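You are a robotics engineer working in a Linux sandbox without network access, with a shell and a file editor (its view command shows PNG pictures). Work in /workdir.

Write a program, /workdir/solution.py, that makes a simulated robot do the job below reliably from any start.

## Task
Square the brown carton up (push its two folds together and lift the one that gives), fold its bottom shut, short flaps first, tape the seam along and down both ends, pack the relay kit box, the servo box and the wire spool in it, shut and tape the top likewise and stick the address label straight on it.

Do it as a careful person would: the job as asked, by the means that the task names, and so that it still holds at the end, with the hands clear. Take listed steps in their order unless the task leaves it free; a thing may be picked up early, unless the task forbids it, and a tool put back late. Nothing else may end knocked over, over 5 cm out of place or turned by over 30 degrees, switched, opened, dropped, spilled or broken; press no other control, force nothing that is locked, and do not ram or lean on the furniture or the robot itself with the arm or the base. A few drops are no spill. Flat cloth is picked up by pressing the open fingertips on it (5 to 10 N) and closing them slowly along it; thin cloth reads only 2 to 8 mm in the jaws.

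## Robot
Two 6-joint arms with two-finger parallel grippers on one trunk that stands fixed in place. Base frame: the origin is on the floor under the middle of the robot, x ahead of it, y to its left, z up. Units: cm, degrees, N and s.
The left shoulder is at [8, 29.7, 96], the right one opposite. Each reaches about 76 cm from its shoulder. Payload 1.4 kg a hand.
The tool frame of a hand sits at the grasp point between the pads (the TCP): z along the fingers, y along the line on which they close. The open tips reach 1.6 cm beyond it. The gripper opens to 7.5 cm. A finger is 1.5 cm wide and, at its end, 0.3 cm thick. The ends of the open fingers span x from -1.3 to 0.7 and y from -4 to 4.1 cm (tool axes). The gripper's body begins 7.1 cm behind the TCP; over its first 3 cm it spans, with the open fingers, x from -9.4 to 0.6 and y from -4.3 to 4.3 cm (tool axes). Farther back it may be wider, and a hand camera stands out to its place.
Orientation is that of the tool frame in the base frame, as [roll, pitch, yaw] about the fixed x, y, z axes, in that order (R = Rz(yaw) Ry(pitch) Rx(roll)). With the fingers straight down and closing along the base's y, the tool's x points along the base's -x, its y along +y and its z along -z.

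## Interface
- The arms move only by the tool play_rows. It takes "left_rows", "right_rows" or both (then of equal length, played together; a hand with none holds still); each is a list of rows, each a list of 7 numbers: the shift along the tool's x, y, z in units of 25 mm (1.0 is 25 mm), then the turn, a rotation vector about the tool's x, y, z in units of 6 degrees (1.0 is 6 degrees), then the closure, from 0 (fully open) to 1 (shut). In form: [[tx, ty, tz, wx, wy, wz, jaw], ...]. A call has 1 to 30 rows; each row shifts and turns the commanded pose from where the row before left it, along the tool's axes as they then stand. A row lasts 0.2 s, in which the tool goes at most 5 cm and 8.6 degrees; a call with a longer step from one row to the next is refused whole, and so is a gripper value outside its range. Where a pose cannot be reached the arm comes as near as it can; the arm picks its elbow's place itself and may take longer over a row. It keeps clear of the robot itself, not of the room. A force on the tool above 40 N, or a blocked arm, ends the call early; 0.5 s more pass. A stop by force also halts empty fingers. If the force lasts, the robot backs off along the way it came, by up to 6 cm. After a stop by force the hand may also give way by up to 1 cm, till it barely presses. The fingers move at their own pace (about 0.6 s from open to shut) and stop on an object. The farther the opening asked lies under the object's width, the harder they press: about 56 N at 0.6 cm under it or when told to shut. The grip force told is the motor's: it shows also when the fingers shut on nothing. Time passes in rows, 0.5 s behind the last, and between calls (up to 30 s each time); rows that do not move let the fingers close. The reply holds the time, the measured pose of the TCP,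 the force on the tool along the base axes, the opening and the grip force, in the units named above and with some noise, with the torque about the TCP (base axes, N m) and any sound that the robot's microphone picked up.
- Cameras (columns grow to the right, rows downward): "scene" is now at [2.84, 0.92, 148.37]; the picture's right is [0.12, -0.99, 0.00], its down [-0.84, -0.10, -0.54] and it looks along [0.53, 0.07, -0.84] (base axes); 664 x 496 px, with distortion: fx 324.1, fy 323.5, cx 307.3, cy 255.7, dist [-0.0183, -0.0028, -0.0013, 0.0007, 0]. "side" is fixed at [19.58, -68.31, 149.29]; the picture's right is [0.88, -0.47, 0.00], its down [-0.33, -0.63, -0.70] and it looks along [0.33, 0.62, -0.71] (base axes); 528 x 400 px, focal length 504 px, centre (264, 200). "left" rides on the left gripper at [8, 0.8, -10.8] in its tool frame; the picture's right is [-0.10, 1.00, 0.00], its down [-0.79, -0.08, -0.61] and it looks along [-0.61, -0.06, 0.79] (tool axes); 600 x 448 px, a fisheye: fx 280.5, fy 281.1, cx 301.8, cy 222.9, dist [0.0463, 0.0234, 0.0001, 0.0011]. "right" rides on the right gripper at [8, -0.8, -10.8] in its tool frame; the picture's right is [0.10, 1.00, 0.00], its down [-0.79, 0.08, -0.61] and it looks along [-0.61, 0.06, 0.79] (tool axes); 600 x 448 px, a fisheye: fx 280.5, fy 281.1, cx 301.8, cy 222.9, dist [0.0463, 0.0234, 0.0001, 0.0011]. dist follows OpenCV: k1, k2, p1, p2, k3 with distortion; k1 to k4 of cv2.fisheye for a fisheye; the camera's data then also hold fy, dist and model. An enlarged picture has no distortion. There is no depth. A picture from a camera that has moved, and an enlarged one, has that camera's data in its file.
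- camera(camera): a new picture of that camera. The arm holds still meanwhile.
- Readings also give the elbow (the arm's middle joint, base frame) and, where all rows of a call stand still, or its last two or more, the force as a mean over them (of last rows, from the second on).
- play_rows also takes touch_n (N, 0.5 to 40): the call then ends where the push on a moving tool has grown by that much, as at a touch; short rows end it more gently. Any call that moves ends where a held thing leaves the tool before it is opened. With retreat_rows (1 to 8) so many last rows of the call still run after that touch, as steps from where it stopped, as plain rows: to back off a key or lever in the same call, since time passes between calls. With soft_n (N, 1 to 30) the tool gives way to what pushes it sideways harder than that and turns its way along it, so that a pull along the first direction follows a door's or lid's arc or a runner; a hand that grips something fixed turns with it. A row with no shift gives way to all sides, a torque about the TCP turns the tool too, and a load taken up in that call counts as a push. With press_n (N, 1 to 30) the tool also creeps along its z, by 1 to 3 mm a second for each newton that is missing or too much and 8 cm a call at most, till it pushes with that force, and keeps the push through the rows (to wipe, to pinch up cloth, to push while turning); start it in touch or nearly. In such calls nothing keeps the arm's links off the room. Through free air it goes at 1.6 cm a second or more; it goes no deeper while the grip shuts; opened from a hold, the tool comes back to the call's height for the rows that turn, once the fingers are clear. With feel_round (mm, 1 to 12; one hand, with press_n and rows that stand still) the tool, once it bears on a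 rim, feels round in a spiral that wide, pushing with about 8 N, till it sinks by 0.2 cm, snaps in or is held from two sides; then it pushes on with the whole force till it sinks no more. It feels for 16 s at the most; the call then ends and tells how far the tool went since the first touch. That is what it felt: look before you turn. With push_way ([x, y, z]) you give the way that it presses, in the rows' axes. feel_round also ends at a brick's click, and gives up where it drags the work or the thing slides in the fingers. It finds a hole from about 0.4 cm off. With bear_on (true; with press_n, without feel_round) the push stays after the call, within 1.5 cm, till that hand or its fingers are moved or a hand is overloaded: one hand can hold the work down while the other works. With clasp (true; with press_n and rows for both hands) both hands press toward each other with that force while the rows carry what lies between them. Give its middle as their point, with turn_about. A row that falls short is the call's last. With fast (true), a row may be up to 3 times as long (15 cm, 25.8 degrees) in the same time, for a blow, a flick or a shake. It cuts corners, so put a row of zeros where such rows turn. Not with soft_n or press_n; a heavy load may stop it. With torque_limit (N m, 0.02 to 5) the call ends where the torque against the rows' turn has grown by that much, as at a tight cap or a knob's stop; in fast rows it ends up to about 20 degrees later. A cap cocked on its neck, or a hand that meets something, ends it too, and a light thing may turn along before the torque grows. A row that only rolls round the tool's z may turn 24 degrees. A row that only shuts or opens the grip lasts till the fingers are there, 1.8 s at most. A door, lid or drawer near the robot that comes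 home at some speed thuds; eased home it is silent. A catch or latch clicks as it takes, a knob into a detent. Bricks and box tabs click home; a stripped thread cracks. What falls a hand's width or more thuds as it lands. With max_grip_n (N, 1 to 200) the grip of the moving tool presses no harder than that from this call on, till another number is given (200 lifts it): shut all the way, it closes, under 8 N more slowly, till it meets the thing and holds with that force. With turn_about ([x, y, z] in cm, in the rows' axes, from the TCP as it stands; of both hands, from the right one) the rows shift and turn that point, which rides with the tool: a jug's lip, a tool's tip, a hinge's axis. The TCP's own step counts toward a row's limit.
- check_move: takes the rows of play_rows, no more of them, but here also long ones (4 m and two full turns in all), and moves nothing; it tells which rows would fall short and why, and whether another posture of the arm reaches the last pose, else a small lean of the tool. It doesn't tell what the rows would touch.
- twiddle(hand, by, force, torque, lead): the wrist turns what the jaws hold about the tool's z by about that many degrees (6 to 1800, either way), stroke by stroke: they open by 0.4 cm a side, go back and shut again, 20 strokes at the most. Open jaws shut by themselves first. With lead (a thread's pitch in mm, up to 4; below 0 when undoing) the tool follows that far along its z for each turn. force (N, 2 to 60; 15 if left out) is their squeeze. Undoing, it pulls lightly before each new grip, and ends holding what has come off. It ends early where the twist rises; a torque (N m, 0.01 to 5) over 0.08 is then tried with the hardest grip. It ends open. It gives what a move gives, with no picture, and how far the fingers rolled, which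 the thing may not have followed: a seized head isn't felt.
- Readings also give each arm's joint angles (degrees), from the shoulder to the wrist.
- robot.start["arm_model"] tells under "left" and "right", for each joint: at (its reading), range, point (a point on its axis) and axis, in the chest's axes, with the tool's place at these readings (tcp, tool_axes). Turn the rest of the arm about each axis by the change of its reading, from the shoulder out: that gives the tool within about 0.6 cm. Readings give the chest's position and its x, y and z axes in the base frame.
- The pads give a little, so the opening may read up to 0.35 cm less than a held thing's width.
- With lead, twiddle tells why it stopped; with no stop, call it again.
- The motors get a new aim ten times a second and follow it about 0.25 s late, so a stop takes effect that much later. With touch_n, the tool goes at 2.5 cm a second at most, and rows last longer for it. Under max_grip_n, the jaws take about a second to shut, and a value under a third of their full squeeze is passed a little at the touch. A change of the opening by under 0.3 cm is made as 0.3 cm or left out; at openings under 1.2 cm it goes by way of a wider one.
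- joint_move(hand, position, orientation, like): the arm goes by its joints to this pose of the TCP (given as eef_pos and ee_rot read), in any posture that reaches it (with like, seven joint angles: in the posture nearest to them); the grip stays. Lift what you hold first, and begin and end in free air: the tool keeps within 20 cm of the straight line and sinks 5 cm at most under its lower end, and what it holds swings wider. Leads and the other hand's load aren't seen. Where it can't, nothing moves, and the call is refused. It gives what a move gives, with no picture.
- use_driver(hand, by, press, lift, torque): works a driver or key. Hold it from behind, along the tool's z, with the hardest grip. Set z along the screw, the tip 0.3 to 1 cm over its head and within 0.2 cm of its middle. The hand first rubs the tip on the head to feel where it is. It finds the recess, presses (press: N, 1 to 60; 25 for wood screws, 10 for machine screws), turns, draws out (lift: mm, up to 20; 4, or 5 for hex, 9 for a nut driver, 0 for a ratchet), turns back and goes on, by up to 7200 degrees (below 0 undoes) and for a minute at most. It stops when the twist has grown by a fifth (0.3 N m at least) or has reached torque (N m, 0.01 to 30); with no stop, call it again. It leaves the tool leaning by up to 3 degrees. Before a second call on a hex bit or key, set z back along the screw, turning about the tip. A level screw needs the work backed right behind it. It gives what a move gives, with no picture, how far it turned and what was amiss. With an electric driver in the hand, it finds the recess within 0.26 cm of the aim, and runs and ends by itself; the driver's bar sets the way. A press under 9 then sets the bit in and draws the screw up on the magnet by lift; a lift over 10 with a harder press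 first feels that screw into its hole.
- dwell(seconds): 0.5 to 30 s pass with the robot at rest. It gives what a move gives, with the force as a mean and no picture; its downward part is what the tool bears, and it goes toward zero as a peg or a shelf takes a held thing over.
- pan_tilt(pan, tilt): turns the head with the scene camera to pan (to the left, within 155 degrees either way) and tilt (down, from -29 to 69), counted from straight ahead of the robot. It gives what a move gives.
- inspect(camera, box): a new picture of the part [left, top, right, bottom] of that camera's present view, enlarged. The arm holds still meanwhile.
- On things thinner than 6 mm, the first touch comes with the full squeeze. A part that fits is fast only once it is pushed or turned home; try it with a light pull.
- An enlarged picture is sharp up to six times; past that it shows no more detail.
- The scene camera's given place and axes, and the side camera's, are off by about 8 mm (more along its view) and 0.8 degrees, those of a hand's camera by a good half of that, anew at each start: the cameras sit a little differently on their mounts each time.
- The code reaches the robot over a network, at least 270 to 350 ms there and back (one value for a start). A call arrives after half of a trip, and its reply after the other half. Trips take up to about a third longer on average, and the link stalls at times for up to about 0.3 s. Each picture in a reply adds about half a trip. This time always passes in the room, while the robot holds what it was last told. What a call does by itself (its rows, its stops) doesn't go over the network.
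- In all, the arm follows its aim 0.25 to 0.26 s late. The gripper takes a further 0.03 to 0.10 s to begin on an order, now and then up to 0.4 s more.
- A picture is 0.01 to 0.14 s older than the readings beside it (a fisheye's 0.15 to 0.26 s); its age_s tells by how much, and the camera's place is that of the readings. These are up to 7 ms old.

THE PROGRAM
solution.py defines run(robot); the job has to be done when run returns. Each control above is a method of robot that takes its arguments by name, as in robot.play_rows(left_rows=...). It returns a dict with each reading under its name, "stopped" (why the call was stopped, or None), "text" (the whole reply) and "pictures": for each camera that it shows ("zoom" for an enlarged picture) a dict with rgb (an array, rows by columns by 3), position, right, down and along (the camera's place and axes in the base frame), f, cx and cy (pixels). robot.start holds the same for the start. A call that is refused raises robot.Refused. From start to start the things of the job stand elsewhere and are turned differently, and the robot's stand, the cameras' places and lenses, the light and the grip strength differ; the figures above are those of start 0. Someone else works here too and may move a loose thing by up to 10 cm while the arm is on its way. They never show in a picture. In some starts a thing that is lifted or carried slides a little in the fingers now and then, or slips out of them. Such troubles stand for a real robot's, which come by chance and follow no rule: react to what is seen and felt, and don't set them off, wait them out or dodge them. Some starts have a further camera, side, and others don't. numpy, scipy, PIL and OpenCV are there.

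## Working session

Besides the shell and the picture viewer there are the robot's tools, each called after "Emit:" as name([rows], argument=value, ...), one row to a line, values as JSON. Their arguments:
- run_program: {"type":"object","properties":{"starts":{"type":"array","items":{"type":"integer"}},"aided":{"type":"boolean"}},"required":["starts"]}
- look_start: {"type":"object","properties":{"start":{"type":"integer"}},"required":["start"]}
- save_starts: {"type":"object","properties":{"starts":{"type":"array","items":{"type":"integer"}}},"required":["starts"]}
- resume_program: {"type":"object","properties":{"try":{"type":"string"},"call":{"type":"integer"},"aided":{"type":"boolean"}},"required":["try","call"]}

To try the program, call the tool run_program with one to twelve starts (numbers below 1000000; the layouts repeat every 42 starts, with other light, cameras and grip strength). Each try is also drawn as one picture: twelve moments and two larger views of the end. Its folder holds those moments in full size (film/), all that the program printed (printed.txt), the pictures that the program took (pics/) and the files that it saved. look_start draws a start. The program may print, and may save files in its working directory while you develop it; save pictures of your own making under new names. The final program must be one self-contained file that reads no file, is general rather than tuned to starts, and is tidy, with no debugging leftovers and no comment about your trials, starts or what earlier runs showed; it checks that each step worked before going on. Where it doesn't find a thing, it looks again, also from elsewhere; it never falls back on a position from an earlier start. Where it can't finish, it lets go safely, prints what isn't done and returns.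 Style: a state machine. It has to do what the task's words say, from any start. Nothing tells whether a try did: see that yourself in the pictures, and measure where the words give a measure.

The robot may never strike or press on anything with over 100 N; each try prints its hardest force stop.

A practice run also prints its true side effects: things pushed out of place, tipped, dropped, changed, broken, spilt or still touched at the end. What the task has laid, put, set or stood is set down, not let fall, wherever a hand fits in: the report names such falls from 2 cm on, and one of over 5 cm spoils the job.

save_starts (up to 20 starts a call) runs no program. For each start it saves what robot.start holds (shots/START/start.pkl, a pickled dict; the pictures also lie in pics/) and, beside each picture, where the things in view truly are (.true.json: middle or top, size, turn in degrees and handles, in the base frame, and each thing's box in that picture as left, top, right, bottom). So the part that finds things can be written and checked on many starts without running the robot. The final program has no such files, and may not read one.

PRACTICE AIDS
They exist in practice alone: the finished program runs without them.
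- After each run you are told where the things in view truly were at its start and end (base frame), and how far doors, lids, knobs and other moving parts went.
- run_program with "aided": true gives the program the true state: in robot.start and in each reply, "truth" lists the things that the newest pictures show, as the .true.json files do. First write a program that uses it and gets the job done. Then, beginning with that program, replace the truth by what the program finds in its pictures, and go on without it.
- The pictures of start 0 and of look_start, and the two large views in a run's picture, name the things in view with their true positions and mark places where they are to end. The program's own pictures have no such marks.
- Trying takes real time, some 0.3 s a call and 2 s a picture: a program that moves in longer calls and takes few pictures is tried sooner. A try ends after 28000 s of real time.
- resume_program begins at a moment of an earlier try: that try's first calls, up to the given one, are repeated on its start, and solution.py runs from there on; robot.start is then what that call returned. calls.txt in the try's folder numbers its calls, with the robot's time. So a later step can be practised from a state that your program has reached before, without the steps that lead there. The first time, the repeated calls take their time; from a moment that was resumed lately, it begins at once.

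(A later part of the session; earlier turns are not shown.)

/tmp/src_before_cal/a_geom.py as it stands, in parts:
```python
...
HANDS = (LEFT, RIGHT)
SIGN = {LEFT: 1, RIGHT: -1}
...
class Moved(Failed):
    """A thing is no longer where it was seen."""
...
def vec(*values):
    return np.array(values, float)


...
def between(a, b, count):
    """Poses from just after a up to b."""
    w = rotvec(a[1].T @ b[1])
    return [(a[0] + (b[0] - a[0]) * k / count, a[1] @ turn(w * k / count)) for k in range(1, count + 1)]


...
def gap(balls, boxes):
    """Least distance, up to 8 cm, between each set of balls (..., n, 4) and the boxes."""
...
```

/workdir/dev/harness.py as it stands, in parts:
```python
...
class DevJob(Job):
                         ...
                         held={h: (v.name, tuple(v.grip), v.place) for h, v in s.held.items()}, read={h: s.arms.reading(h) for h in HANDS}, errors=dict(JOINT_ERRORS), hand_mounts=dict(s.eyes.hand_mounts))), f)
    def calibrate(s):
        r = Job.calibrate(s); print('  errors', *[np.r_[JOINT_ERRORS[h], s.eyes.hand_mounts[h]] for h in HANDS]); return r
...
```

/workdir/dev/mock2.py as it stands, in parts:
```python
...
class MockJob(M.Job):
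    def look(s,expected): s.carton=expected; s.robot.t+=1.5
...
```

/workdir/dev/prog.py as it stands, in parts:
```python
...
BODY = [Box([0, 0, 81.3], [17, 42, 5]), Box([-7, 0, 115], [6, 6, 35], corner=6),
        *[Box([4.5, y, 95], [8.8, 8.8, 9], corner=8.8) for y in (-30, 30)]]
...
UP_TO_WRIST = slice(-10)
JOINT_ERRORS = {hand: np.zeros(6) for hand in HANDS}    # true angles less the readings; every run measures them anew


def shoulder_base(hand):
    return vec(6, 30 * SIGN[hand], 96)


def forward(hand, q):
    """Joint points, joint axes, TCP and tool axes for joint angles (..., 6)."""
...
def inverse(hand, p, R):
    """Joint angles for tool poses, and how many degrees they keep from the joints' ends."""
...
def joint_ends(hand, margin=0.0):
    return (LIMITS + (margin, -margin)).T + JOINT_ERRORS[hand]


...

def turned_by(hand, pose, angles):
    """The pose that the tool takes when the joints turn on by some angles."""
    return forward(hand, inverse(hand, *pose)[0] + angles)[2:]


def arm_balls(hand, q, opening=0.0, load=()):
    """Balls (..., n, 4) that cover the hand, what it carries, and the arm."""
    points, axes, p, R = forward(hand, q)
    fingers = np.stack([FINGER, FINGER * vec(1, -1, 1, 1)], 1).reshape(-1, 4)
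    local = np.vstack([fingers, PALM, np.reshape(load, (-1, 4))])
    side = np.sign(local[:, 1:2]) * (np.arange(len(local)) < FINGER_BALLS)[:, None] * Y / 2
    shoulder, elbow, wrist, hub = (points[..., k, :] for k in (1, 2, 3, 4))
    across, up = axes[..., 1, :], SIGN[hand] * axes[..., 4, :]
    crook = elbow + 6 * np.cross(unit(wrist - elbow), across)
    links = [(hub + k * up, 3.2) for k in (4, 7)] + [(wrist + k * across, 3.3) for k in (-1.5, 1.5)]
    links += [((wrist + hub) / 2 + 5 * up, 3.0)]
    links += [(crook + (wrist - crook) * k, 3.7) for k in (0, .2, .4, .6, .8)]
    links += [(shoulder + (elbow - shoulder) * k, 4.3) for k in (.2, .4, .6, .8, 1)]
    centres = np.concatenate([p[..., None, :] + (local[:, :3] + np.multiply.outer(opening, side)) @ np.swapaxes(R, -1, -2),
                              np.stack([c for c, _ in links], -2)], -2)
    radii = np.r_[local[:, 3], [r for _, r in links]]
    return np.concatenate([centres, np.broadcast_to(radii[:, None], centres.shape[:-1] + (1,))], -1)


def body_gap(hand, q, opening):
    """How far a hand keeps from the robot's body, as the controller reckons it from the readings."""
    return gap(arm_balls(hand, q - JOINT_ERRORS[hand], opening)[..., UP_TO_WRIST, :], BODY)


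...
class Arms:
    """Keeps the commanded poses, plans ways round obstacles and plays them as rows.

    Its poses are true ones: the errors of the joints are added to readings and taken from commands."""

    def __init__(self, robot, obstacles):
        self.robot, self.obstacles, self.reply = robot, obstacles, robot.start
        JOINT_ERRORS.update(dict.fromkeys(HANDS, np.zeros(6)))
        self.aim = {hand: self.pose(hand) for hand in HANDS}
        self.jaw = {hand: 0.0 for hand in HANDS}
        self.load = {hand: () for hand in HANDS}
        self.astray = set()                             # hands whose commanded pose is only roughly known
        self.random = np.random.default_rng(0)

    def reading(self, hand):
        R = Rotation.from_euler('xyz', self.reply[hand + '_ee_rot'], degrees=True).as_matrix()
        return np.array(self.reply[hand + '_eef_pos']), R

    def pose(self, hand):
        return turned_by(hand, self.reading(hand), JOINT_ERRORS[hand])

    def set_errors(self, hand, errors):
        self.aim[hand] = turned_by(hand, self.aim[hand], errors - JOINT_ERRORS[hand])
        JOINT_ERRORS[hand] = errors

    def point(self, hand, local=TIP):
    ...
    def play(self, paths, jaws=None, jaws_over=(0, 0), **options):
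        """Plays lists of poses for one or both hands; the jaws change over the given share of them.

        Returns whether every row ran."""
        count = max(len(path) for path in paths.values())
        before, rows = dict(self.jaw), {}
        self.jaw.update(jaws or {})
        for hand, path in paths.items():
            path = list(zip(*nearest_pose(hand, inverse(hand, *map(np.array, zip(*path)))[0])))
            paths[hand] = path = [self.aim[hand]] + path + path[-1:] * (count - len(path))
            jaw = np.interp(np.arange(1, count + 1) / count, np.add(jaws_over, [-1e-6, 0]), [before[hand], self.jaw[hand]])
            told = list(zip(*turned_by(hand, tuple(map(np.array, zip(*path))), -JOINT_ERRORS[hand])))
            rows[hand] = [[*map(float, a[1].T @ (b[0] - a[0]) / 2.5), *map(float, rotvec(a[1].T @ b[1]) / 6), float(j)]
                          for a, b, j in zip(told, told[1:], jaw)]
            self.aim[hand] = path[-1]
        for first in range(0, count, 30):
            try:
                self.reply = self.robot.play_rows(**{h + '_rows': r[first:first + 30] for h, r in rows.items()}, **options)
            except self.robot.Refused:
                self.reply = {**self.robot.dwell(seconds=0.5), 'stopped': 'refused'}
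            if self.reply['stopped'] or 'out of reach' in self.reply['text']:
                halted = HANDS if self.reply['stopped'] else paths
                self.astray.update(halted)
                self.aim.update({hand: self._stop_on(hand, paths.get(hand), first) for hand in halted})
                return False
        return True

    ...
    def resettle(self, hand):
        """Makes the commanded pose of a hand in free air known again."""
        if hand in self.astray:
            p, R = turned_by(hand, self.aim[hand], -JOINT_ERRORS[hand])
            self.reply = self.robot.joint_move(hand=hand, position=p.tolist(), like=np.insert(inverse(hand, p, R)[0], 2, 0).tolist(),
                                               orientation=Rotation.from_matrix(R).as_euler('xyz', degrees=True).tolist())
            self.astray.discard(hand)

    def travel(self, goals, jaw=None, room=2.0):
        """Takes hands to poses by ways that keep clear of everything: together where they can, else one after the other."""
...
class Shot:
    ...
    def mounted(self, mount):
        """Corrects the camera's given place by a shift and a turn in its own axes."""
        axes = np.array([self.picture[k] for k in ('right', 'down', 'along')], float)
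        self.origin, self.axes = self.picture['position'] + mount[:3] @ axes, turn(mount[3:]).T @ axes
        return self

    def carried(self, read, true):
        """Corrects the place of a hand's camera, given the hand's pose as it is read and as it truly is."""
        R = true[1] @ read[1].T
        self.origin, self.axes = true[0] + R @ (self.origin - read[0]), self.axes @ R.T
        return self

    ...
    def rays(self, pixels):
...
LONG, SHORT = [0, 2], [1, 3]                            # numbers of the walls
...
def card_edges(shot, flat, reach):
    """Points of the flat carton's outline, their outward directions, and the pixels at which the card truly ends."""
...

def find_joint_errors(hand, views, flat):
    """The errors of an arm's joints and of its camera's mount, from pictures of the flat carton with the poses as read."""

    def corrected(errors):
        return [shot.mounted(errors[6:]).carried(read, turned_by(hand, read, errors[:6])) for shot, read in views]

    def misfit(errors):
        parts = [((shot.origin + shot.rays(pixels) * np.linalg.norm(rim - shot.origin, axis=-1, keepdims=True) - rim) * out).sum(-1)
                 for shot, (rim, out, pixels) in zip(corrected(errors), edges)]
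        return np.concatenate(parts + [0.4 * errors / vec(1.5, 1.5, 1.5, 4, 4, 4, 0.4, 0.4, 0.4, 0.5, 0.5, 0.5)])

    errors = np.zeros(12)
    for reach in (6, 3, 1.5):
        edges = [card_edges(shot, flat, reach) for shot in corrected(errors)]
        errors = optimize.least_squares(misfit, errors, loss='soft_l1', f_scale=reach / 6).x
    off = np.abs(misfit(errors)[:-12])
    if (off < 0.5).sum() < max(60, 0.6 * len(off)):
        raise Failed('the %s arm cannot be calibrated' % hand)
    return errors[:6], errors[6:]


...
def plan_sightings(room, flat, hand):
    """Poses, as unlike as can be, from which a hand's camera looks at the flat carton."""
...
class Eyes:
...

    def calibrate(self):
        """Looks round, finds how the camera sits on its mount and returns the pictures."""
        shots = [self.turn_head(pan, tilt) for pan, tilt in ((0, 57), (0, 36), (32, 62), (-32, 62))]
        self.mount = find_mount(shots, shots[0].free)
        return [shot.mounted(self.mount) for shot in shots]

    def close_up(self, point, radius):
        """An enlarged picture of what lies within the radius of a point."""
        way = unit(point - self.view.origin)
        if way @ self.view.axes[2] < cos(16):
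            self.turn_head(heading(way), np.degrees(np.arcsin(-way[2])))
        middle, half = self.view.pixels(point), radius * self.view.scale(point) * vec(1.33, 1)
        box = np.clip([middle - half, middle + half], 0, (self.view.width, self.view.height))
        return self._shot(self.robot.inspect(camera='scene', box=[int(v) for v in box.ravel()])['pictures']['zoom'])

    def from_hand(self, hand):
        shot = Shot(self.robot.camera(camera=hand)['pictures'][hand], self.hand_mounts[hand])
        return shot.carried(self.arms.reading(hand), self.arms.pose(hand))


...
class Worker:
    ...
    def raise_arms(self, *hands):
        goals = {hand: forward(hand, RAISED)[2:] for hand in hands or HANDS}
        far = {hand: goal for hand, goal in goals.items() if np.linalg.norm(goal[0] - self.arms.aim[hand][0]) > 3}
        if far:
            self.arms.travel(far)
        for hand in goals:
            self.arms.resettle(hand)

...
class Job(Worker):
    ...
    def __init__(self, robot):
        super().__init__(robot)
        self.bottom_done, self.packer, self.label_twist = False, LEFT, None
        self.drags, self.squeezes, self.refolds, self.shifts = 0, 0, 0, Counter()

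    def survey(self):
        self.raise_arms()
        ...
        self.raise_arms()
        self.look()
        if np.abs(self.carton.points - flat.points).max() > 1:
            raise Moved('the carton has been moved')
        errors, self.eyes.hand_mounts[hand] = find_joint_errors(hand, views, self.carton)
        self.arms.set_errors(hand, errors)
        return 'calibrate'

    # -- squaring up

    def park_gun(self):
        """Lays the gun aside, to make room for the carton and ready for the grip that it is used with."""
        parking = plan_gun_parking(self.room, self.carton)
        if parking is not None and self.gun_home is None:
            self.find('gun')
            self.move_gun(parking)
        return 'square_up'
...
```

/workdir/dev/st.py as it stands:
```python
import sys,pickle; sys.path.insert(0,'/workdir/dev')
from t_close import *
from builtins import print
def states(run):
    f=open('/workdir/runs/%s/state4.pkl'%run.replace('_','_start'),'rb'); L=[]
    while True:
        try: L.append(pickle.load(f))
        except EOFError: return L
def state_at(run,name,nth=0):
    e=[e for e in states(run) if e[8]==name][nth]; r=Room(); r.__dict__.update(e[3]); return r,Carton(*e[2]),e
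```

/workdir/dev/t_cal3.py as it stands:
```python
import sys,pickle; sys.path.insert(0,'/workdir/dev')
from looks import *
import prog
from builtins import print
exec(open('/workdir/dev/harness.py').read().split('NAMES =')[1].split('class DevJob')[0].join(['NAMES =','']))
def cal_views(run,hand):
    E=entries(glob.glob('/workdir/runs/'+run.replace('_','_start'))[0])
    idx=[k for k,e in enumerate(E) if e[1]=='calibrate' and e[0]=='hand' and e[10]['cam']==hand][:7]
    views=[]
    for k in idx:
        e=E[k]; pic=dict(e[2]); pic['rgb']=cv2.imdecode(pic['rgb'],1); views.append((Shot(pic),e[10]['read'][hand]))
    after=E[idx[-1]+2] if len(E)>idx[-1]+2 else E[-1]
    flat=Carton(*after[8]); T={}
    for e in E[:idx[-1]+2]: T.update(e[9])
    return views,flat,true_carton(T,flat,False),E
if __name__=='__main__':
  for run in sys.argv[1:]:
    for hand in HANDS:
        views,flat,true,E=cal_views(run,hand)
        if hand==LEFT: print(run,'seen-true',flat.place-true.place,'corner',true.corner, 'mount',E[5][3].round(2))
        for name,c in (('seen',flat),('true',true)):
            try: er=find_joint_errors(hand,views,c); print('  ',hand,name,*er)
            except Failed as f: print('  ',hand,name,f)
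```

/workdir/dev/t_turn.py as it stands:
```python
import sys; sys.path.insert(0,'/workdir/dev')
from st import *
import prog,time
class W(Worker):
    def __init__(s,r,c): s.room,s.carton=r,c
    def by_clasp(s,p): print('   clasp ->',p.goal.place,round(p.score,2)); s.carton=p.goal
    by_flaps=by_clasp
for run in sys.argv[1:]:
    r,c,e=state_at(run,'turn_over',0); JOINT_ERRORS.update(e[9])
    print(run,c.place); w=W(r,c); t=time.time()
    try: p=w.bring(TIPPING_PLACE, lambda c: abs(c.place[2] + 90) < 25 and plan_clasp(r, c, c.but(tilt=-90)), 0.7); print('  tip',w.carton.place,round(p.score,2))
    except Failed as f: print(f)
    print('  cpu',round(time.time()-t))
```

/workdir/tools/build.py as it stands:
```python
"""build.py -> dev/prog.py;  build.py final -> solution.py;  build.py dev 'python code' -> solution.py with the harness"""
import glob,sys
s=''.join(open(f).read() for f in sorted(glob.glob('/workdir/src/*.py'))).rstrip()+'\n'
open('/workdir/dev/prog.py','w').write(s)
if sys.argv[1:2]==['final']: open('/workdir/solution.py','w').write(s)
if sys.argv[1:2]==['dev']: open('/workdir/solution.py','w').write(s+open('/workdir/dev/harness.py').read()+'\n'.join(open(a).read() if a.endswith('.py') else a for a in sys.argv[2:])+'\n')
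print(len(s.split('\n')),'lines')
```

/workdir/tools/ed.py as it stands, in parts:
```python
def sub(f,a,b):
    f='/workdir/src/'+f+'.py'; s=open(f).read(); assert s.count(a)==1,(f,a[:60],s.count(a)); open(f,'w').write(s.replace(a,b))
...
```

```bash
cd /workdir && cat > /tmp/e1.py <<'E'
from ed import *
sub('b_arm','''JOINT_ERRORS = {hand: np.zeros(6) for hand in HANDS}    # true angles less the readings; every run measures them anew
''','''ARM_ERRORS = {hand: np.zeros(9) for hand in HANDS}      # true joint angles and place of an arm, less the read ones; measured in each run
''')
sub('b_arm','''    return vec(6, 30 * SIGN[hand], 96)
''','''    return vec(6, 30 * SIGN[hand], 96) + ARM_ERRORS[hand][6:]
''')
sub('b_arm','.T + JOINT_ERRORS[hand]','.T + ARM_ERRORS[hand][:6]')
between('b_arm','def turned_by(','def arm_balls(','''def as_true(hand, pose, errors):
    """The pose that the tool truly has when it reads so."""
    now = ARM_ERRORS[hand][6:]
    p, R = forward(hand, inverse(hand, pose[0] + now, pose[1])[0] + errors[:6])[2:]
    return p - now + errors[6:], R


def as_read(hand, pose):
    """The pose that the tool reads when it truly stands so."""
    p, R = forward(hand, inverse(hand, *pose)[0] - ARM_ERRORS[hand][:6])[2:]
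    return p - ARM_ERRORS[hand][6:], R


''')
sub('b_arm','''    return gap(arm_balls(hand, q - JOINT_ERRORS[hand], opening)[..., UP_TO_WRIST, :], BODY)
''','''    errors = ARM_ERRORS[hand]
    return gap(arm_balls(hand, q - errors[:6], opening)[..., UP_TO_WRIST, :] - np.r_[errors[6:], 0], BODY)
''')
sub('c_motion','the errors of the joints are added','the errors of the arms are added')
sub('c_motion','JOINT_ERRORS.update(dict.fromkeys(HANDS, np.zeros(6)))','ARM_ERRORS.update(dict.fromkeys(HANDS, np.zeros(9)))')
sub('c_motion','turned_by(hand, self.reading(hand), JOINT_ERRORS[hand])','as_true(hand, self.reading(hand), ARM_ERRORS[hand])')
sub('c_motion','''        self.aim[hand] = turned_by(hand, self.aim[hand], errors - JOINT_ERRORS[hand])
        JOINT_ERRORS[hand] = errors
''','''        self.aim[hand] = as_true(hand, as_read(hand, self.aim[hand]), errors)
        ARM_ERRORS[hand] = errors
''')
sub('c_motion','turned_by(hand, tuple(map(np.array, zip(*path))), -JOINT_ERRORS[hand])','as_read(hand, tuple(map(np.array, zip(*path))))')
sub('c_motion','''            p, R = turned_by(hand, self.aim[hand], -JOINT_ERRORS[hand])
            self.reply = self.robot.joint_move(hand=hand, position=p.tolist(), like=np.insert(inverse(hand, p, R)[0], 2, 0).tolist(),
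''','''            (p, R), q = as_read(hand, self.aim[hand]), inverse(hand, *self.aim[hand])[0] - ARM_ERRORS[hand][:6]
            self.reply = self.robot.joint_move(hand=hand, position=p.tolist(), like=np.insert(q, 2, 0).tolist(),
''')
between('f_calibrate','def find_joint_errors(',None,'''def find_arm_errors(hand, views, flat):
    """The errors of an arm and of its camera's mount, from pictures of the flat carton with the poses as read.

    With the hand hanging down in front of its shoulder, an arm reads its place nearly right. Also tells whether the fit is good."""
    home = forward(hand, vec(0, 10, 115, 55, 90, 0))[2:]

    def corrected(errors):
        return [shot.mounted(errors[9:]).carried(read, as_true(hand, read, errors[:9])) for shot, read in views]

    def misfit(errors):
        parts = [((shot.origin + shot.rays(pixels) * np.linalg.norm(rim - shot.origin, axis=-1, keepdims=True) - rim) * out).sum(-1)
                 for shot, (rim, out, pixels) in zip(corrected(errors), edges)]
        unlikely = np.r_[errors[:6], as_true(hand, home, errors[:9])[0] - home[0], errors[9:]]
        return np.concatenate(parts + [0.4 * unlikely / vec(0.8, 0.8, 0.8, 4, 4, 4, 0.3, 0.3, 0.3, 0.25, 0.3, 0.7, 0.4, 0.4, 0.4)])

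    errors = np.zeros(15)
    for reach in (6, 3, 1.5):
        edges = [card_edges(shot, flat, reach) for shot in corrected(errors)]
        errors = optimize.least_squares(misfit, errors, loss='soft_l1', f_scale=reach / 6).x
    off = np.abs(misfit(errors)[:-15])
    return errors[:9], errors[9:], (off < 0.5).sum() > max(60, 0.75 * len(off))


''')
sub('k_job','''        self.drags, self.squeezes, self.refolds, self.shifts = 0, 0, 0, Counter()
''','''        self.drags, self.squeezes, self.refolds, self.shifts = 0, 0, 0, Counter()
        self.to_calibrate = sorted(2 * HANDS)           # each arm has two goes
''')
between('k_job','    def calibrate(','    # -- squaring up','''    def calibrate(self):
        """Measures how far the next arm stands from its readings."""
        if not self.to_calibrate:
            return 'park_gun'
        hand, flat, views = self.to_calibrate.pop(0), self.carton, []
        for pose in plan_sightings(self.room, flat, hand):
            self.arms.travel({hand: pose}, 0, room=4)
            views.append((self.eyes.from_hand(hand), self.arms.reading(hand)))
        self.raise_arms()
        self.look()
        if np.abs(self.carton.points - flat.points).max() > 1:
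            self.to_calibrate.insert(0, hand)
            raise Moved('the carton has been moved')
        errors, self.eyes.hand_mounts[hand], good = find_arm_errors(hand, views, self.carton)
        self.arms.set_errors(hand, errors)
        self.to_calibrate = [other for other in self.to_calibrate if other != hand or not good]
        return 'calibrate'

''')
E
PYTHONPATH=tools python3 /tmp/e1.py; grep -n "HANDS\b" src/a_geom.py | head -3; grep -n "JOINT_ERRORS\|turned_by\|find_joint" src/*.py dev/harness.py dev/mock*.py dev/layouts.py dev/looks.py; cat dev/mock2.py dev/mock_extra.py; cat dev/mockall.sh
```

```text
12:HANDS = (LEFT, RIGHT)
dev/harness.py:53:                         held={h: (v.name, tuple(v.grip), v.place) for h, v in s.held.items()}, read={h: s.arms.reading(h) for h in HANDS}, errors=dict(JOINT_ERRORS), hand_mounts=dict(s.eyes.hand_mounts))), f)
dev/harness.py:55:        r = Job.calibrate(s); print('  errors', *[np.r_[JOINT_ERRORS[h], s.eyes.hand_mounts[h]] for h in HANDS]); return r
dev/harness.py:75:                         {h: (v.name, tuple(v.grip), v.place) for h, v in s.held.items()}, s.machine.state, dict(JOINT_ERRORS), s.eyes.hand_mounts), f)
dev/harness.py:86:                        if len(e) > 9: JOINT_ERRORS.update(e[9]); s.eyes.hand_mounts = e[10]
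"""kinematic dry run of solution.py (dev build) on layouts: python3 dev/mock2.py STATE s1 s2 ..."""
import sys,os,tempfile,time,types,io,contextlib
sys.path.insert(0,'/workdir/dev')
import layouts
import numpy as np
M=types.ModuleType('sol'); exec(compile(open('/workdir/solution.py').read(),'/workdir/solution.py','exec'),M.__dict__)
from scipy.spatial.transform import Rotation
class Robot:
    class Refused(Exception): pass
    def __init__(s):
        s.P={h:M.forward(h,M.RAISED)[2:] for h in M.HANDS}; s.j={h:0 for h in M.HANDS}; s.t=0; s.start=s.rep()
    def rep(s,stopped=None):
        r=dict(time_s=s.t,stopped=stopped,text='heard: rip, snap',pictures={})
        for h in M.HANDS:
            r[h+'_eef_pos']=list(s.P[h][0]); r[h+'_ee_rot']=list(Rotation.from_matrix(s.P[h][1]).as_euler('xyz',degrees=True)); r[h+'_grip_width']=max(.3,7.5*(1-s.j[h])); r[h+'_grip_force']=0; r[h+'_force']=[0,0,0]; r[h+'_torque']=[0,0,0]
        return r
    def play_rows(s,**k):
        for h in M.HANDS:
            for w in k.get(h+'_rows',[]):
                assert np.linalg.norm(w[:3])<=2.001 and np.linalg.norm(w[3:6])<=8.6/6 and 0<=w[6]<=1,w
                p,R=s.P[h]; s.P[h]=(p+R@w[:3]*2.5,R@M.turn(np.array(w[3:6])*6)); s.j[h]=w[6]
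                m=M.inverse(h,*s.P[h])[1]
                if m<0:
                    s.bad=min(getattr(s,'bad',0),m)
                    if os.environ.get('WHY'): import traceback; print([(f.name,f.lineno) for f in traceback.extract_stack()[1:-2]],h,M.inverse(h,*s.P[h])[0])
        s.t+=.8+.2*max(len(k.get(h+'_rows',[])) for h in M.HANDS)
        return s.rep()
    def dwell(s,seconds): s.t+=seconds; return s.rep()
class MockJob(M.Job):
    def look(s,expected): s.carton=expected; s.robot.t+=1.5
    def bring(s,*a,**k):
        p=M.Job.bring(s,*a,**k); print(' [%s %.1f]'%(s.carton.place.round(0),p.score),end=''); return p
if os.path.exists('/workdir/dev/mock_extra.py'): exec(open('/workdir/dev/mock_extra.py').read())
for n in map(int,sys.argv[2:]):
    job=MockJob(Robot()); r,flat=layouts.layout(n); job.room.places,job.room.edge=r.places,r.edge; job.carton=M.Carton(flat.place,90,2); job.packer='right' if n==21 else 'left'
    st='park_gun'; print(n,end=''); c0=time.process_time()
    for k in range(60):
        if not st or st==sys.argv[1]: break
        t0=time.process_time(); print(' |',st,end='')
        try: st=getattr(job,st)()
        except Exception as e: print(' FAILED',repr(e)[:100],end=''); break
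        if time.process_time()-t0>6: print(' (%.0fs)'%(time.process_time()-t0),end='')
        if getattr(job.robot,'bad',0): print(' REACH%.0f'%job.robot.bad,end=''); job.robot.bad=0
    print('  t=%d cpu=%d'%(job.robot.t,time.process_time()-c0),flush=True)
M.print=print
M.taped_share=lambda *a:1; M.find_roller=lambda *a:None; M.find_stuck_label=lambda *a:np.zeros(3)
M.find_inside=lambda shot,c,name: M.slots_for(c,name)[0]
M.Stroke.go=M._go0; M.Stroke.sight=M._sight0
class MockJob(MockJob):
    def look(s,*g,**k): s.carton=g[0] if g else s.carton; s.robot.t+=1.5
    def still_there(s): pass
    def find(s,n): s.raise_arms()
    def close_look(s,*a): return np.zeros(3)
    def check_hold(s,h): pass
    def take_up(s,hand,name,grip,poses,width): s.robot.w=width; M.Job.take_up(s,hand,name,grip,poses,width); s.robot.w=.3
    def __init__(s,r):
        M.Job.__init__(s,r); s.eyes.close_up=s.eyes.from_hand=lambda *a:None
_rep=Robot.rep
def rep(s,stopped=None):
    r=_rep(s,stopped)
    for h in M.HANDS: r[h+'_grip_width']=max(getattr(s,'w',.3),r[h+'_grip_width'])
    return r
Robot.rep=rep
M.find_label=lambda *a:None
M.LOG=lambda *a:None
#!/bin/bash
# dev/mockall.sh END layouts... : dry runs on two cores, short report
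cd /workdir; export OMP_NUM_THREADS=1 OPENBLAS_NUM_THREADS=1; E=$1; shift; rm -f /tmp/mock_*.txt
printf '%s\n' "$@" | xargs -P2 -I{} sh -c "python3 dev/mock2.py $E {} > /tmp/mock_{}.txt 2>&1"
for n in "$@"; do cat /tmp/mock_$n.txt | tr -d '\n' | sed 's/\[\[[^]]*\] \(1\.[0-9]\|2\.0\|0\.[6-9]\)\]//g; s/ | \(park_gun\|true_up\|fetch_gun\|tape\|check_in\|put\|return_gun\|check_label\|smooth\|stick\|turn_round\)//g; s/Done: the label is 0 degrees off the seam./ OK/; s/  */ /g; s/\. / /g; s/ | /,/g; s/fold_long/L/g; s/fold_short/S/g; s/square_up/sq/g; s/stand_up/up/g; s/turn_over/T/g; s/pick/p/g; s/ ,/,/g'; echo; done
```

```bash
cd /workdir && sed -i 's/JOINT_ERRORS/ARM_ERRORS/g' dev/harness.py dev/t_turn.py && sed -i 's/ARM_ERRORS.update(e\[9\])/ARM_ERRORS.update({h: np.r_[v, np.zeros(9 - len(v))] for h, v in e[9].items()})/' dev/harness.py dev/t_turn.py && cat >> dev/st.py <<'E'
_sa=state_at
def state_at(run,name,nth=0):
    r,c,e=_sa(run,name,nth); ARM_ERRORS.update({h: np.r_[v, np.zeros(9 - len(v))] for h, v in e[9].items()}); return r,c,e
E
sed -i 's/find_joint_errors/find_arm_errors/; s/for name,c in ((.seen.,flat),(.true.,true)):/for name,c in (("seen",flat),):/' dev/t_cal3.py && python3 tools/build.py && (python3 dev/t_cal3.py 071_17 071_23 071_37 071_40 071_16 071_24 & python3 dev/t_cal3.py 071_19 071_7 071_26 071_29 071_31 071_21 > /tmp/o2; wait; cat /tmp/o2) | grep -v mount
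echo; cut -c1-200 runs/071_start37/log.txt | sed -n '8,80p'; cat runs/071_start37/tape.txt | head -30
```

```text
2557 lines
   left seen [-0.2 -0.2  0.3  3.1  0.6 -2.4  1.6 -0.2 -0.4] [-0.2 -0.  -1.5 -0.5  0.   0.2] True
   right seen [ 0.4  0.1  1.8  3.3 -0.5 -1.2  3.  -0.2  0.6] [ 0.3 -0.3 -0.9  0.3 -0.  -0.1] True
   left seen [-0.5  0.8 -0.2 -1.3 -0.3 -2.8 -0.5 -0.3  0.1] [ 0.1  0.5  0.5 -0.   0.3  0.2] True
   right seen [-0.6  0.2  1.1  5.9 -1.7  1.1  3.2 -0.1  0. ] [-0.   0.2 -0.7 -0.2 -0.2 -0. ] True
   left seen [-0.6  0.6  0.6  0.7 -0.2 -0.8  0.6 -0.7 -0.1] [-0.3 -0.6 -0.3 -0.4  0.   0.1] True
   right seen [ 0.1  0.5 -0.  -2.9  0.5  0.6 -0.9 -0.2  0.4] [ 0.  -0.3 -0.2 -0.1  0.2  0.1] True
   left seen [-0.7  0.2 -0.3  3.1 -1.7 -0.7  1.2  0.1 -0.6] [ 0.   0.8  1.  -0.4  0.5  0.2] True
   right seen [-1.3  0.4  0.6 -1.  -3.7  2.4  0.2 -1.   0.3] [ 0.   0.2 -0.5 -0.7  0.2  0.1] True
   left seen [-0.4  1.2 -0.3 -2.4 -0.7 -2.1 -1.1 -0.3  0.4] [-0.1  0.7  0.3 -0.5  0.3  0.4] True
   right seen [-0.5  0.5  0.5  0.1  0.6 -4.   0.5  0.4  0.2] [ 0.1  0.1  0.3  0.4  0.2 -0. ] True
   left seen [-0.3  0.9  0.1 -1.5 -0.7 -1.5 -0.3 -0.   0.4] [-0.3  0.4 -1.1 -0.3 -0.5 -0. ] True
   right seen [-0.1 -0.5  1.8  0.1  1.3 -3.8  1.2  0.4  0.2] [ 0.   0.5  0.1 -0.1  0.3  0.1] True
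   left seen [ 0.2  0.   0.5  1.   0.4 -2.8  0.5 -0.3 -0.1] [-0.3  0.7  0.1 -0.1  0.   0.2] True
   right seen [-0.4 -0.   1.4  2.6 -1.4  0.2  1.7 -0.6  0. ] [-0.1  0.4  0.4 -0.  -0.2 -0.1] True
   left seen [-1.1  0.6  0.5  2.7 -1.1  1.5  1.3  0.1  0.1] [-0.1 -0.1  0.5 -1.  -0.4 -0.2] True
   right seen [-0.5 -0.6  1.  -1.9 -2.1 -1.1 -0.1 -0.4  0.1] [ 0.   0.1  0.3 -0.4  0.1 -0. ] True
   left seen [-0.4  0.4 -0.2 -0.9  0.3  0.8 -0.4 -0.4 -0.2] [ 0.   0.5 -1.  -0.4 -0.1 -0.1] True
   right seen [-1.  -0.7  0.9 -1.9 -0.5 -2.1 -0.4  0.5  0.2] [ 0.1 -0.1 -0.8 -0.6  0.3  0.1] True
   left seen [ 0.1  0.4  0.  -3.1  2.7 -1.6 -1.3 -0.9  0.3] [-0.1  0.4  0.4 -0.4  0.1  0.3] True
   right seen [-0.  -0.1  0.7 -0.6  0.4 -4.2  0.3 -0.1  0.3] [ 0.  -0.  -0.8 -0.3  0.4  0.1] True
   left seen [-0.5  0.8  0.1 -0.9 -0.1  3.3 -0.3 -0.1  0.2] [-0.1  0.5 -1.7 -0.8  0.2  0.1] True
   right seen [ 0.6  0.3 -0.3  3.1  3.9 -0.7  1.1  0.7 -0.3] [ 0.  -0.  -0.6 -0.3 -0.1 -0.1] True
   left seen [-0.3  0.6 -0.4 -3.1 -0.7  2.8 -1.6  0.4 -0.1] [-0.2  0.5  0.7 -0.3 -0.1  0. ] True
   right seen [-0.2 -0.2  0.5  2.7  0.7 -0.   1.2  0.5 -0.3] [-0.1 -0.1  0.3 -0.3 -0.   0.1] True

park_gun @47 t=107
  close gun [ 0.8 -0.1]
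square_up @63 t=138
  see [  47.7  -21.1 -100.9] t90 c2 f[0 0 0 0 0 0 0 0] off [ -4.7  -0.6 -12.9]
square_up @77 t=178
  see [ 48.6 -17.7 -99.4] t90 c47 f[0 0 0 0 0 0 0 0] off [1.  3.4 1.5]
stand_up @109 t=254
  bring [ 48.6 -17.7 -99.4] 0.5 cpu2
  STOP@114 stopped in row 7 (right hand): the held thing left the tool; the commanded pose is now the measured one
  see [  34.5  -15.4 -101.3] t0 c66 f[-9  9  1  2  0  0  0  0] off [-3.5 -3.4 -0.6]
true_up @122 t=295
  see [ 38.1 -14.9 -92.5] t0 c60 f[ 2  6 -6  0  0  0  0  0] off [-2.9  0.1  4.5]
  bring [ 38.1 -14.9 -92.5] 1.7 cpu4
  see [  39.   -14.9 -109.7] t0 c92 f[-3  3 -3  2  0  0  0  0] off [ 0.9 -0.  -2.1]
fold_short @144 t=351
  bring [  39.   -14.9 -109.7] 1.5 cpu0
  see [  39.   -14.8 -109.7] t0 c90 f[ 1 85 -5 85  0  0  0  0] off [0.1 0.2 0. ]
  bring [  39.   -14.8 -109.7] 1.6 cpu0
  see [  39.3  -14.7 -108.2] t0 c88 f[ 0 96 -5 87  0  0  0  0] off [0.2 0.  1.5]
fold_long @163 t=470
  see [ 41.8 -15.5 -49.9] t0 c88 f[ 0 96 -3 87  0  0  0  0] off [ 0.8 -0.5 -0.9]
  bring [ 41.8 -15.5 -49.9] 0.9 cpu4
  see [ 42.6 -14.9 -50.8] t0 c88 f[52 96 -4 87  0  0  0  0] off [ 0.8  0.6 -0.9]
fold_long @192 t=560
  see [ 41.5 -15.  -49. ] t0 c89 f[52 96 -3 87  0  0  0  0] off [ 0.5 -0.   0. ]
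  bring [ 41.5 -15.  -49. ] 1.3 cpu6
  see [ 40.9 -15.3 -49.9] t0 c89 f[51 96 53 87  0  0  0  0] off [-0.5 -0.3 -0.9]
fold_long @221 t=646
fetch_gun @222 t=647
  bring [ 40.9 -15.3 -49.9] 1.9 cpu0
  close gun [ 0.1 -0.3]
tape @232 t=667
  aside 0.0
tape: the tape does not stick
fetch_gun @255 t=736
fetch_gun: no free way for the right arm
fetch_gun @258 t=761
fetch_gun: no free way for the right arm
fetch_gun @259 t=781
fetch_gun: no free way for the right arm
fetch_gun @260 t=802
fetch_gun: no free way for the right arm
end fetch_gun @261 t=824 real=1148 cpu=150
@235 go 15.5 5.0 e92 [0. 0.] sd0.3 m[15.  -0.7  4.6]
@243 go 15.0 -4.8 e92 [0. 0.] sd0.4 m[14.3 -0.4 -5.2]
@244 go 14.0 -4.8 e92 [0. 0.] sd0.4 m[13.3 -0.1 -5.1]
@245 go 12.0 -4.8 e92 [-7.  0.] sd0.8 m[ 4.1 -1.3 -4.3]
@246 go 4.1 -1.4 e92 [-7.  0.] sd1.1 m[-3.7 -1.5 -0.8]
@247 go 15.0 -4.8 e92 [0. 0.] sd2.4 m[14.3  1.5 -5. ]
@248 go 14.0 -4.8 e92 [0. 0.] sd2.2 m[13.5  1.6 -5.3]
@249 go 12.0 -4.8 e92 [-9.  0.] sd2.6 m[ 2.  -0.3 -4. ]
@250 go 2.0 -1.4 e92 [-9.  0.] sd2.9 m[-7.6 -0.7 -0.7]
@251 go 15.0 -4.8 e92 [0. 0.] sd0.0 m[14.4 -0.4 -4.8]
@252 go 14.0 -4.8 e92 [0. 0.] sd-0.1 m[13.5 -0.8 -5.1]
@253 go 12.0 -4.8 e92 [-9.  0.] sd0.1 m[ 2.7 -2.  -3.9]
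@254 go 2.7 -1.4 e92 [-9.  0.] sd0.5 m[-7.3 -3.  -0.3]
```

```bash
cd /workdir && python3 dev/looks.py 071_37 | tr ' ' '\n' | tail -22 | tr '\n' ' '; grep -E '^@(23[3-9]|24[0-7]|25[4-8]) ' runs/071_start37/text.txt | cut -c1-230; ls runs/071_start37 runs/071_start37/film
```

```text
32:true_up@124 33:true_up@131 34:true_up@133 35:true_up@143 36:fold_short@146 37:fold_short@153 38:fold_short@155 39:fold_short@162 40:fold_long@165 41:fold_long@172 42:fold_long@174 43:fold_long@191 44:fold_long@194 45:fold_long@201 46:fold_long@203 47:fold_long@220 48:fetch_gun@224W 49:fetch_gun@225 50:fetch_gun@227H 51:tape@237W 52:tape@238 53:tape@240 @233 play_rows {} l m[ 41.9  29.3 140.5] aim[ 42.6  30.  140.1] F[-0.9  0.9 -1.3] w0.0 r m[ 53.9 -31.2 119.8] aim[ 54.8 -30.9 118.3] F[ 5.3 -1.  -1.5] w2.2 
@234 play_rows {} l m[ 41.9  29.3 140.5] aim[ 42.6  30.  140.1] F[-0.8  1.   0.1] w0.0 r m[ 53.9 -31.2 116.1] aim[ 54.8 -30.9 118.3] F[ 9.4 -4.5  3. ] w2.2 
@235 play_rows {} l m[ 42.   29.3 140.5] aim[ 42.6  30.  140.1] F[-0.2  0.1 -1.1] w0.0 r m[ 54.  -31.2 116.1] aim[ 54.8 -30.9 118.3] F[ 9.2 -4.6  2.5] w2.2 
@236 pan_tilt {'pan': -23.052572975051348, 'tilt': 45.12762650593128} l m[ 42.   29.3 140.5] aim[ 42.6  30.  140.1] F[-0.7  0.2 -0.3] w0.0 r m[ 54.  -31.2 116.1] aim[ 54.8 -30.9 118.3] F[ 9.2 -3.8  2.5] w2.2 
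@239 play_rows {} l m[ 36.   -9.3 100.8] aim[36.3 -9.3 99.8] F[0.4 0.6 3.3] w7.5 r m[ 54.  -31.2 116.1] aim[ 54.8 -30.9 118.3] F[ 6.5 -2.1  0.9] w2.2 
@241 play_rows {} l m[36.  -9.8 96.9] aim[36.3 -9.3 95.8] F[-0.1  0.7  4.6] w7.5 r m[ 54.  -31.2 116.1] aim[ 54.8 -30.9 118.3] F[ 4.9 -3.8 -0.3] w2.2 
@242 play_rows {} l m[35.9 -9.7 93.1] aim[32.9 -4.8 87.4] F[-0.7  1.2 19.1] w4.8 r m[ 53.9 -31.2 116.1] aim[ 54.8 -30.9 118.3] F[ 2.8 -2.3 -1.3] w2.2 
@243 play_rows {} l m[35.9 -9.7 93.1] aim[32.9 -4.8 87.4] F[-0.6  1.2 18.7] w4.8 r m[ 53.9 -30.4 106.3] aim[ 54.8 -30.4 108.6] F[ 7.5 -3.4 -1.5] w2.2 
@244 play_rows {} l m[35.9 -9.7 93.1] aim[32.9 -4.8 87.4] F[-1.  1. 19.] w4.8 r m[ 53.4 -29.5 106.5] aim[ 54.2 -29.6 108.6] F[ 7.4 -3.2 -0.9] w2.2 
@245 play_rows {} l m[35.9 -9.7 93.1] aim[32.9 -4.8 87.4] F[-0.9  0.8 18.9] w4.8 r m[ 49.8 -25.8 105.7] aim[ 49.9 -25.4 107.2] F[ 7.9 -3.5 -1.7] w2.2 
@246 play_rows {} l m[35.9 -9.7 93.1] aim[32.9 -4.8 87.4] F[ 0.3  0.4 19.2] w4.8 r m[ 44.7 -19.6 109.3] aim[ 45.2 -19.4 110.7] F[ 7.  -2.  -0.9] w2.2 
@247 play_rows {} l m[35.9 -9.7 93.1] aim[32.9 -4.8 87.4] F[-0.6  0.2 18.4] w4.8 r m[ 55.4 -29.2 106.5] aim[ 56.5 -29.  108.6] F[ 2.6 -0.5 -1.7] w2.2 
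@254 play_rows {} l m[35.9 -9.7 93.1] aim[32.9 -4.8 87.4] F[-0.7 -0.1 18.5] w4.8 r m[ 42.3 -18.2 109.2] aim[ 42.9 -18.1 110.4] F[ 6.8 -2.6 -0.7] w2.2 
@255 play_rows {} l m[35.9 -9.7 93.1] aim[32.9 -4.8 87.4] F[-0.3  1.3 17.9] w4.8 r m[ 42.2 -18.3 109.1] aim[ 42.9 -18.1 110.4] F[ 6.8 -2.1 -1.7] w2.2 
@256 play_rows {} l m[ 36.5 -10.7  94.5] aim[36.2 -9.2 92.3] F[-3.5  4.8  4.8] w4.8 r m[ 42.2 -18.3 109.1] aim[ 42.9 -18.1 110.4] F[ 5.7 -2.2 -1.9] w2.2 
@257 play_rows {} l m[ 36.   -9.9 100. ] aim[36.2 -9.2 99.3] F[-0.2  0.7 -4.7] w4.8 r m[ 42.2 -18.3 109.1] aim[ 42.9 -18.1 110.4] F[ 5.  -1.9 -1.8] w2.2 
@258 play_rows {} l m[ 35.9  -9.9 100.2] aim[36.2 -9.2 99.3] F[ 0.8 -0.7 -1.6] w4.8 r m[ 42.1 -18.2 109.1] aim[ 42.9 -18.1 110.4] F[ 1.8 -0.4 -4.3] w2.2 
runs/071_start37:
calls.txt
film
film.png
log.txt
looks.pkl
pics
printed.txt
solution.py
sq.txt
state4.pkl
tape.txt
text.txt

runs/071_start37/film:
00_0s.png
01_20s.png
02_59s.png
03_91s.png
04_126s.png
05_176s.png
06_254s.png
07_362s.png
08_548s.png
09_643s.png
10_716s.png
11_828s.png
```

```bash
cd /workdir && python3 dev/looks.py 071_37:49,50,51,52,53 3; python3 - <<'E'
import cv2,numpy as np
m=cv2.imread('/workdir/view/m.png'); a=cv2.imread('/workdir/runs/071_start37/film/10_716s.png'); m[375:750,1000:1500]=cv2.resize(a,(500,375)); cv2.imwrite('/workdir/view/m.png',m)
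E
```

```text
(no output)
```

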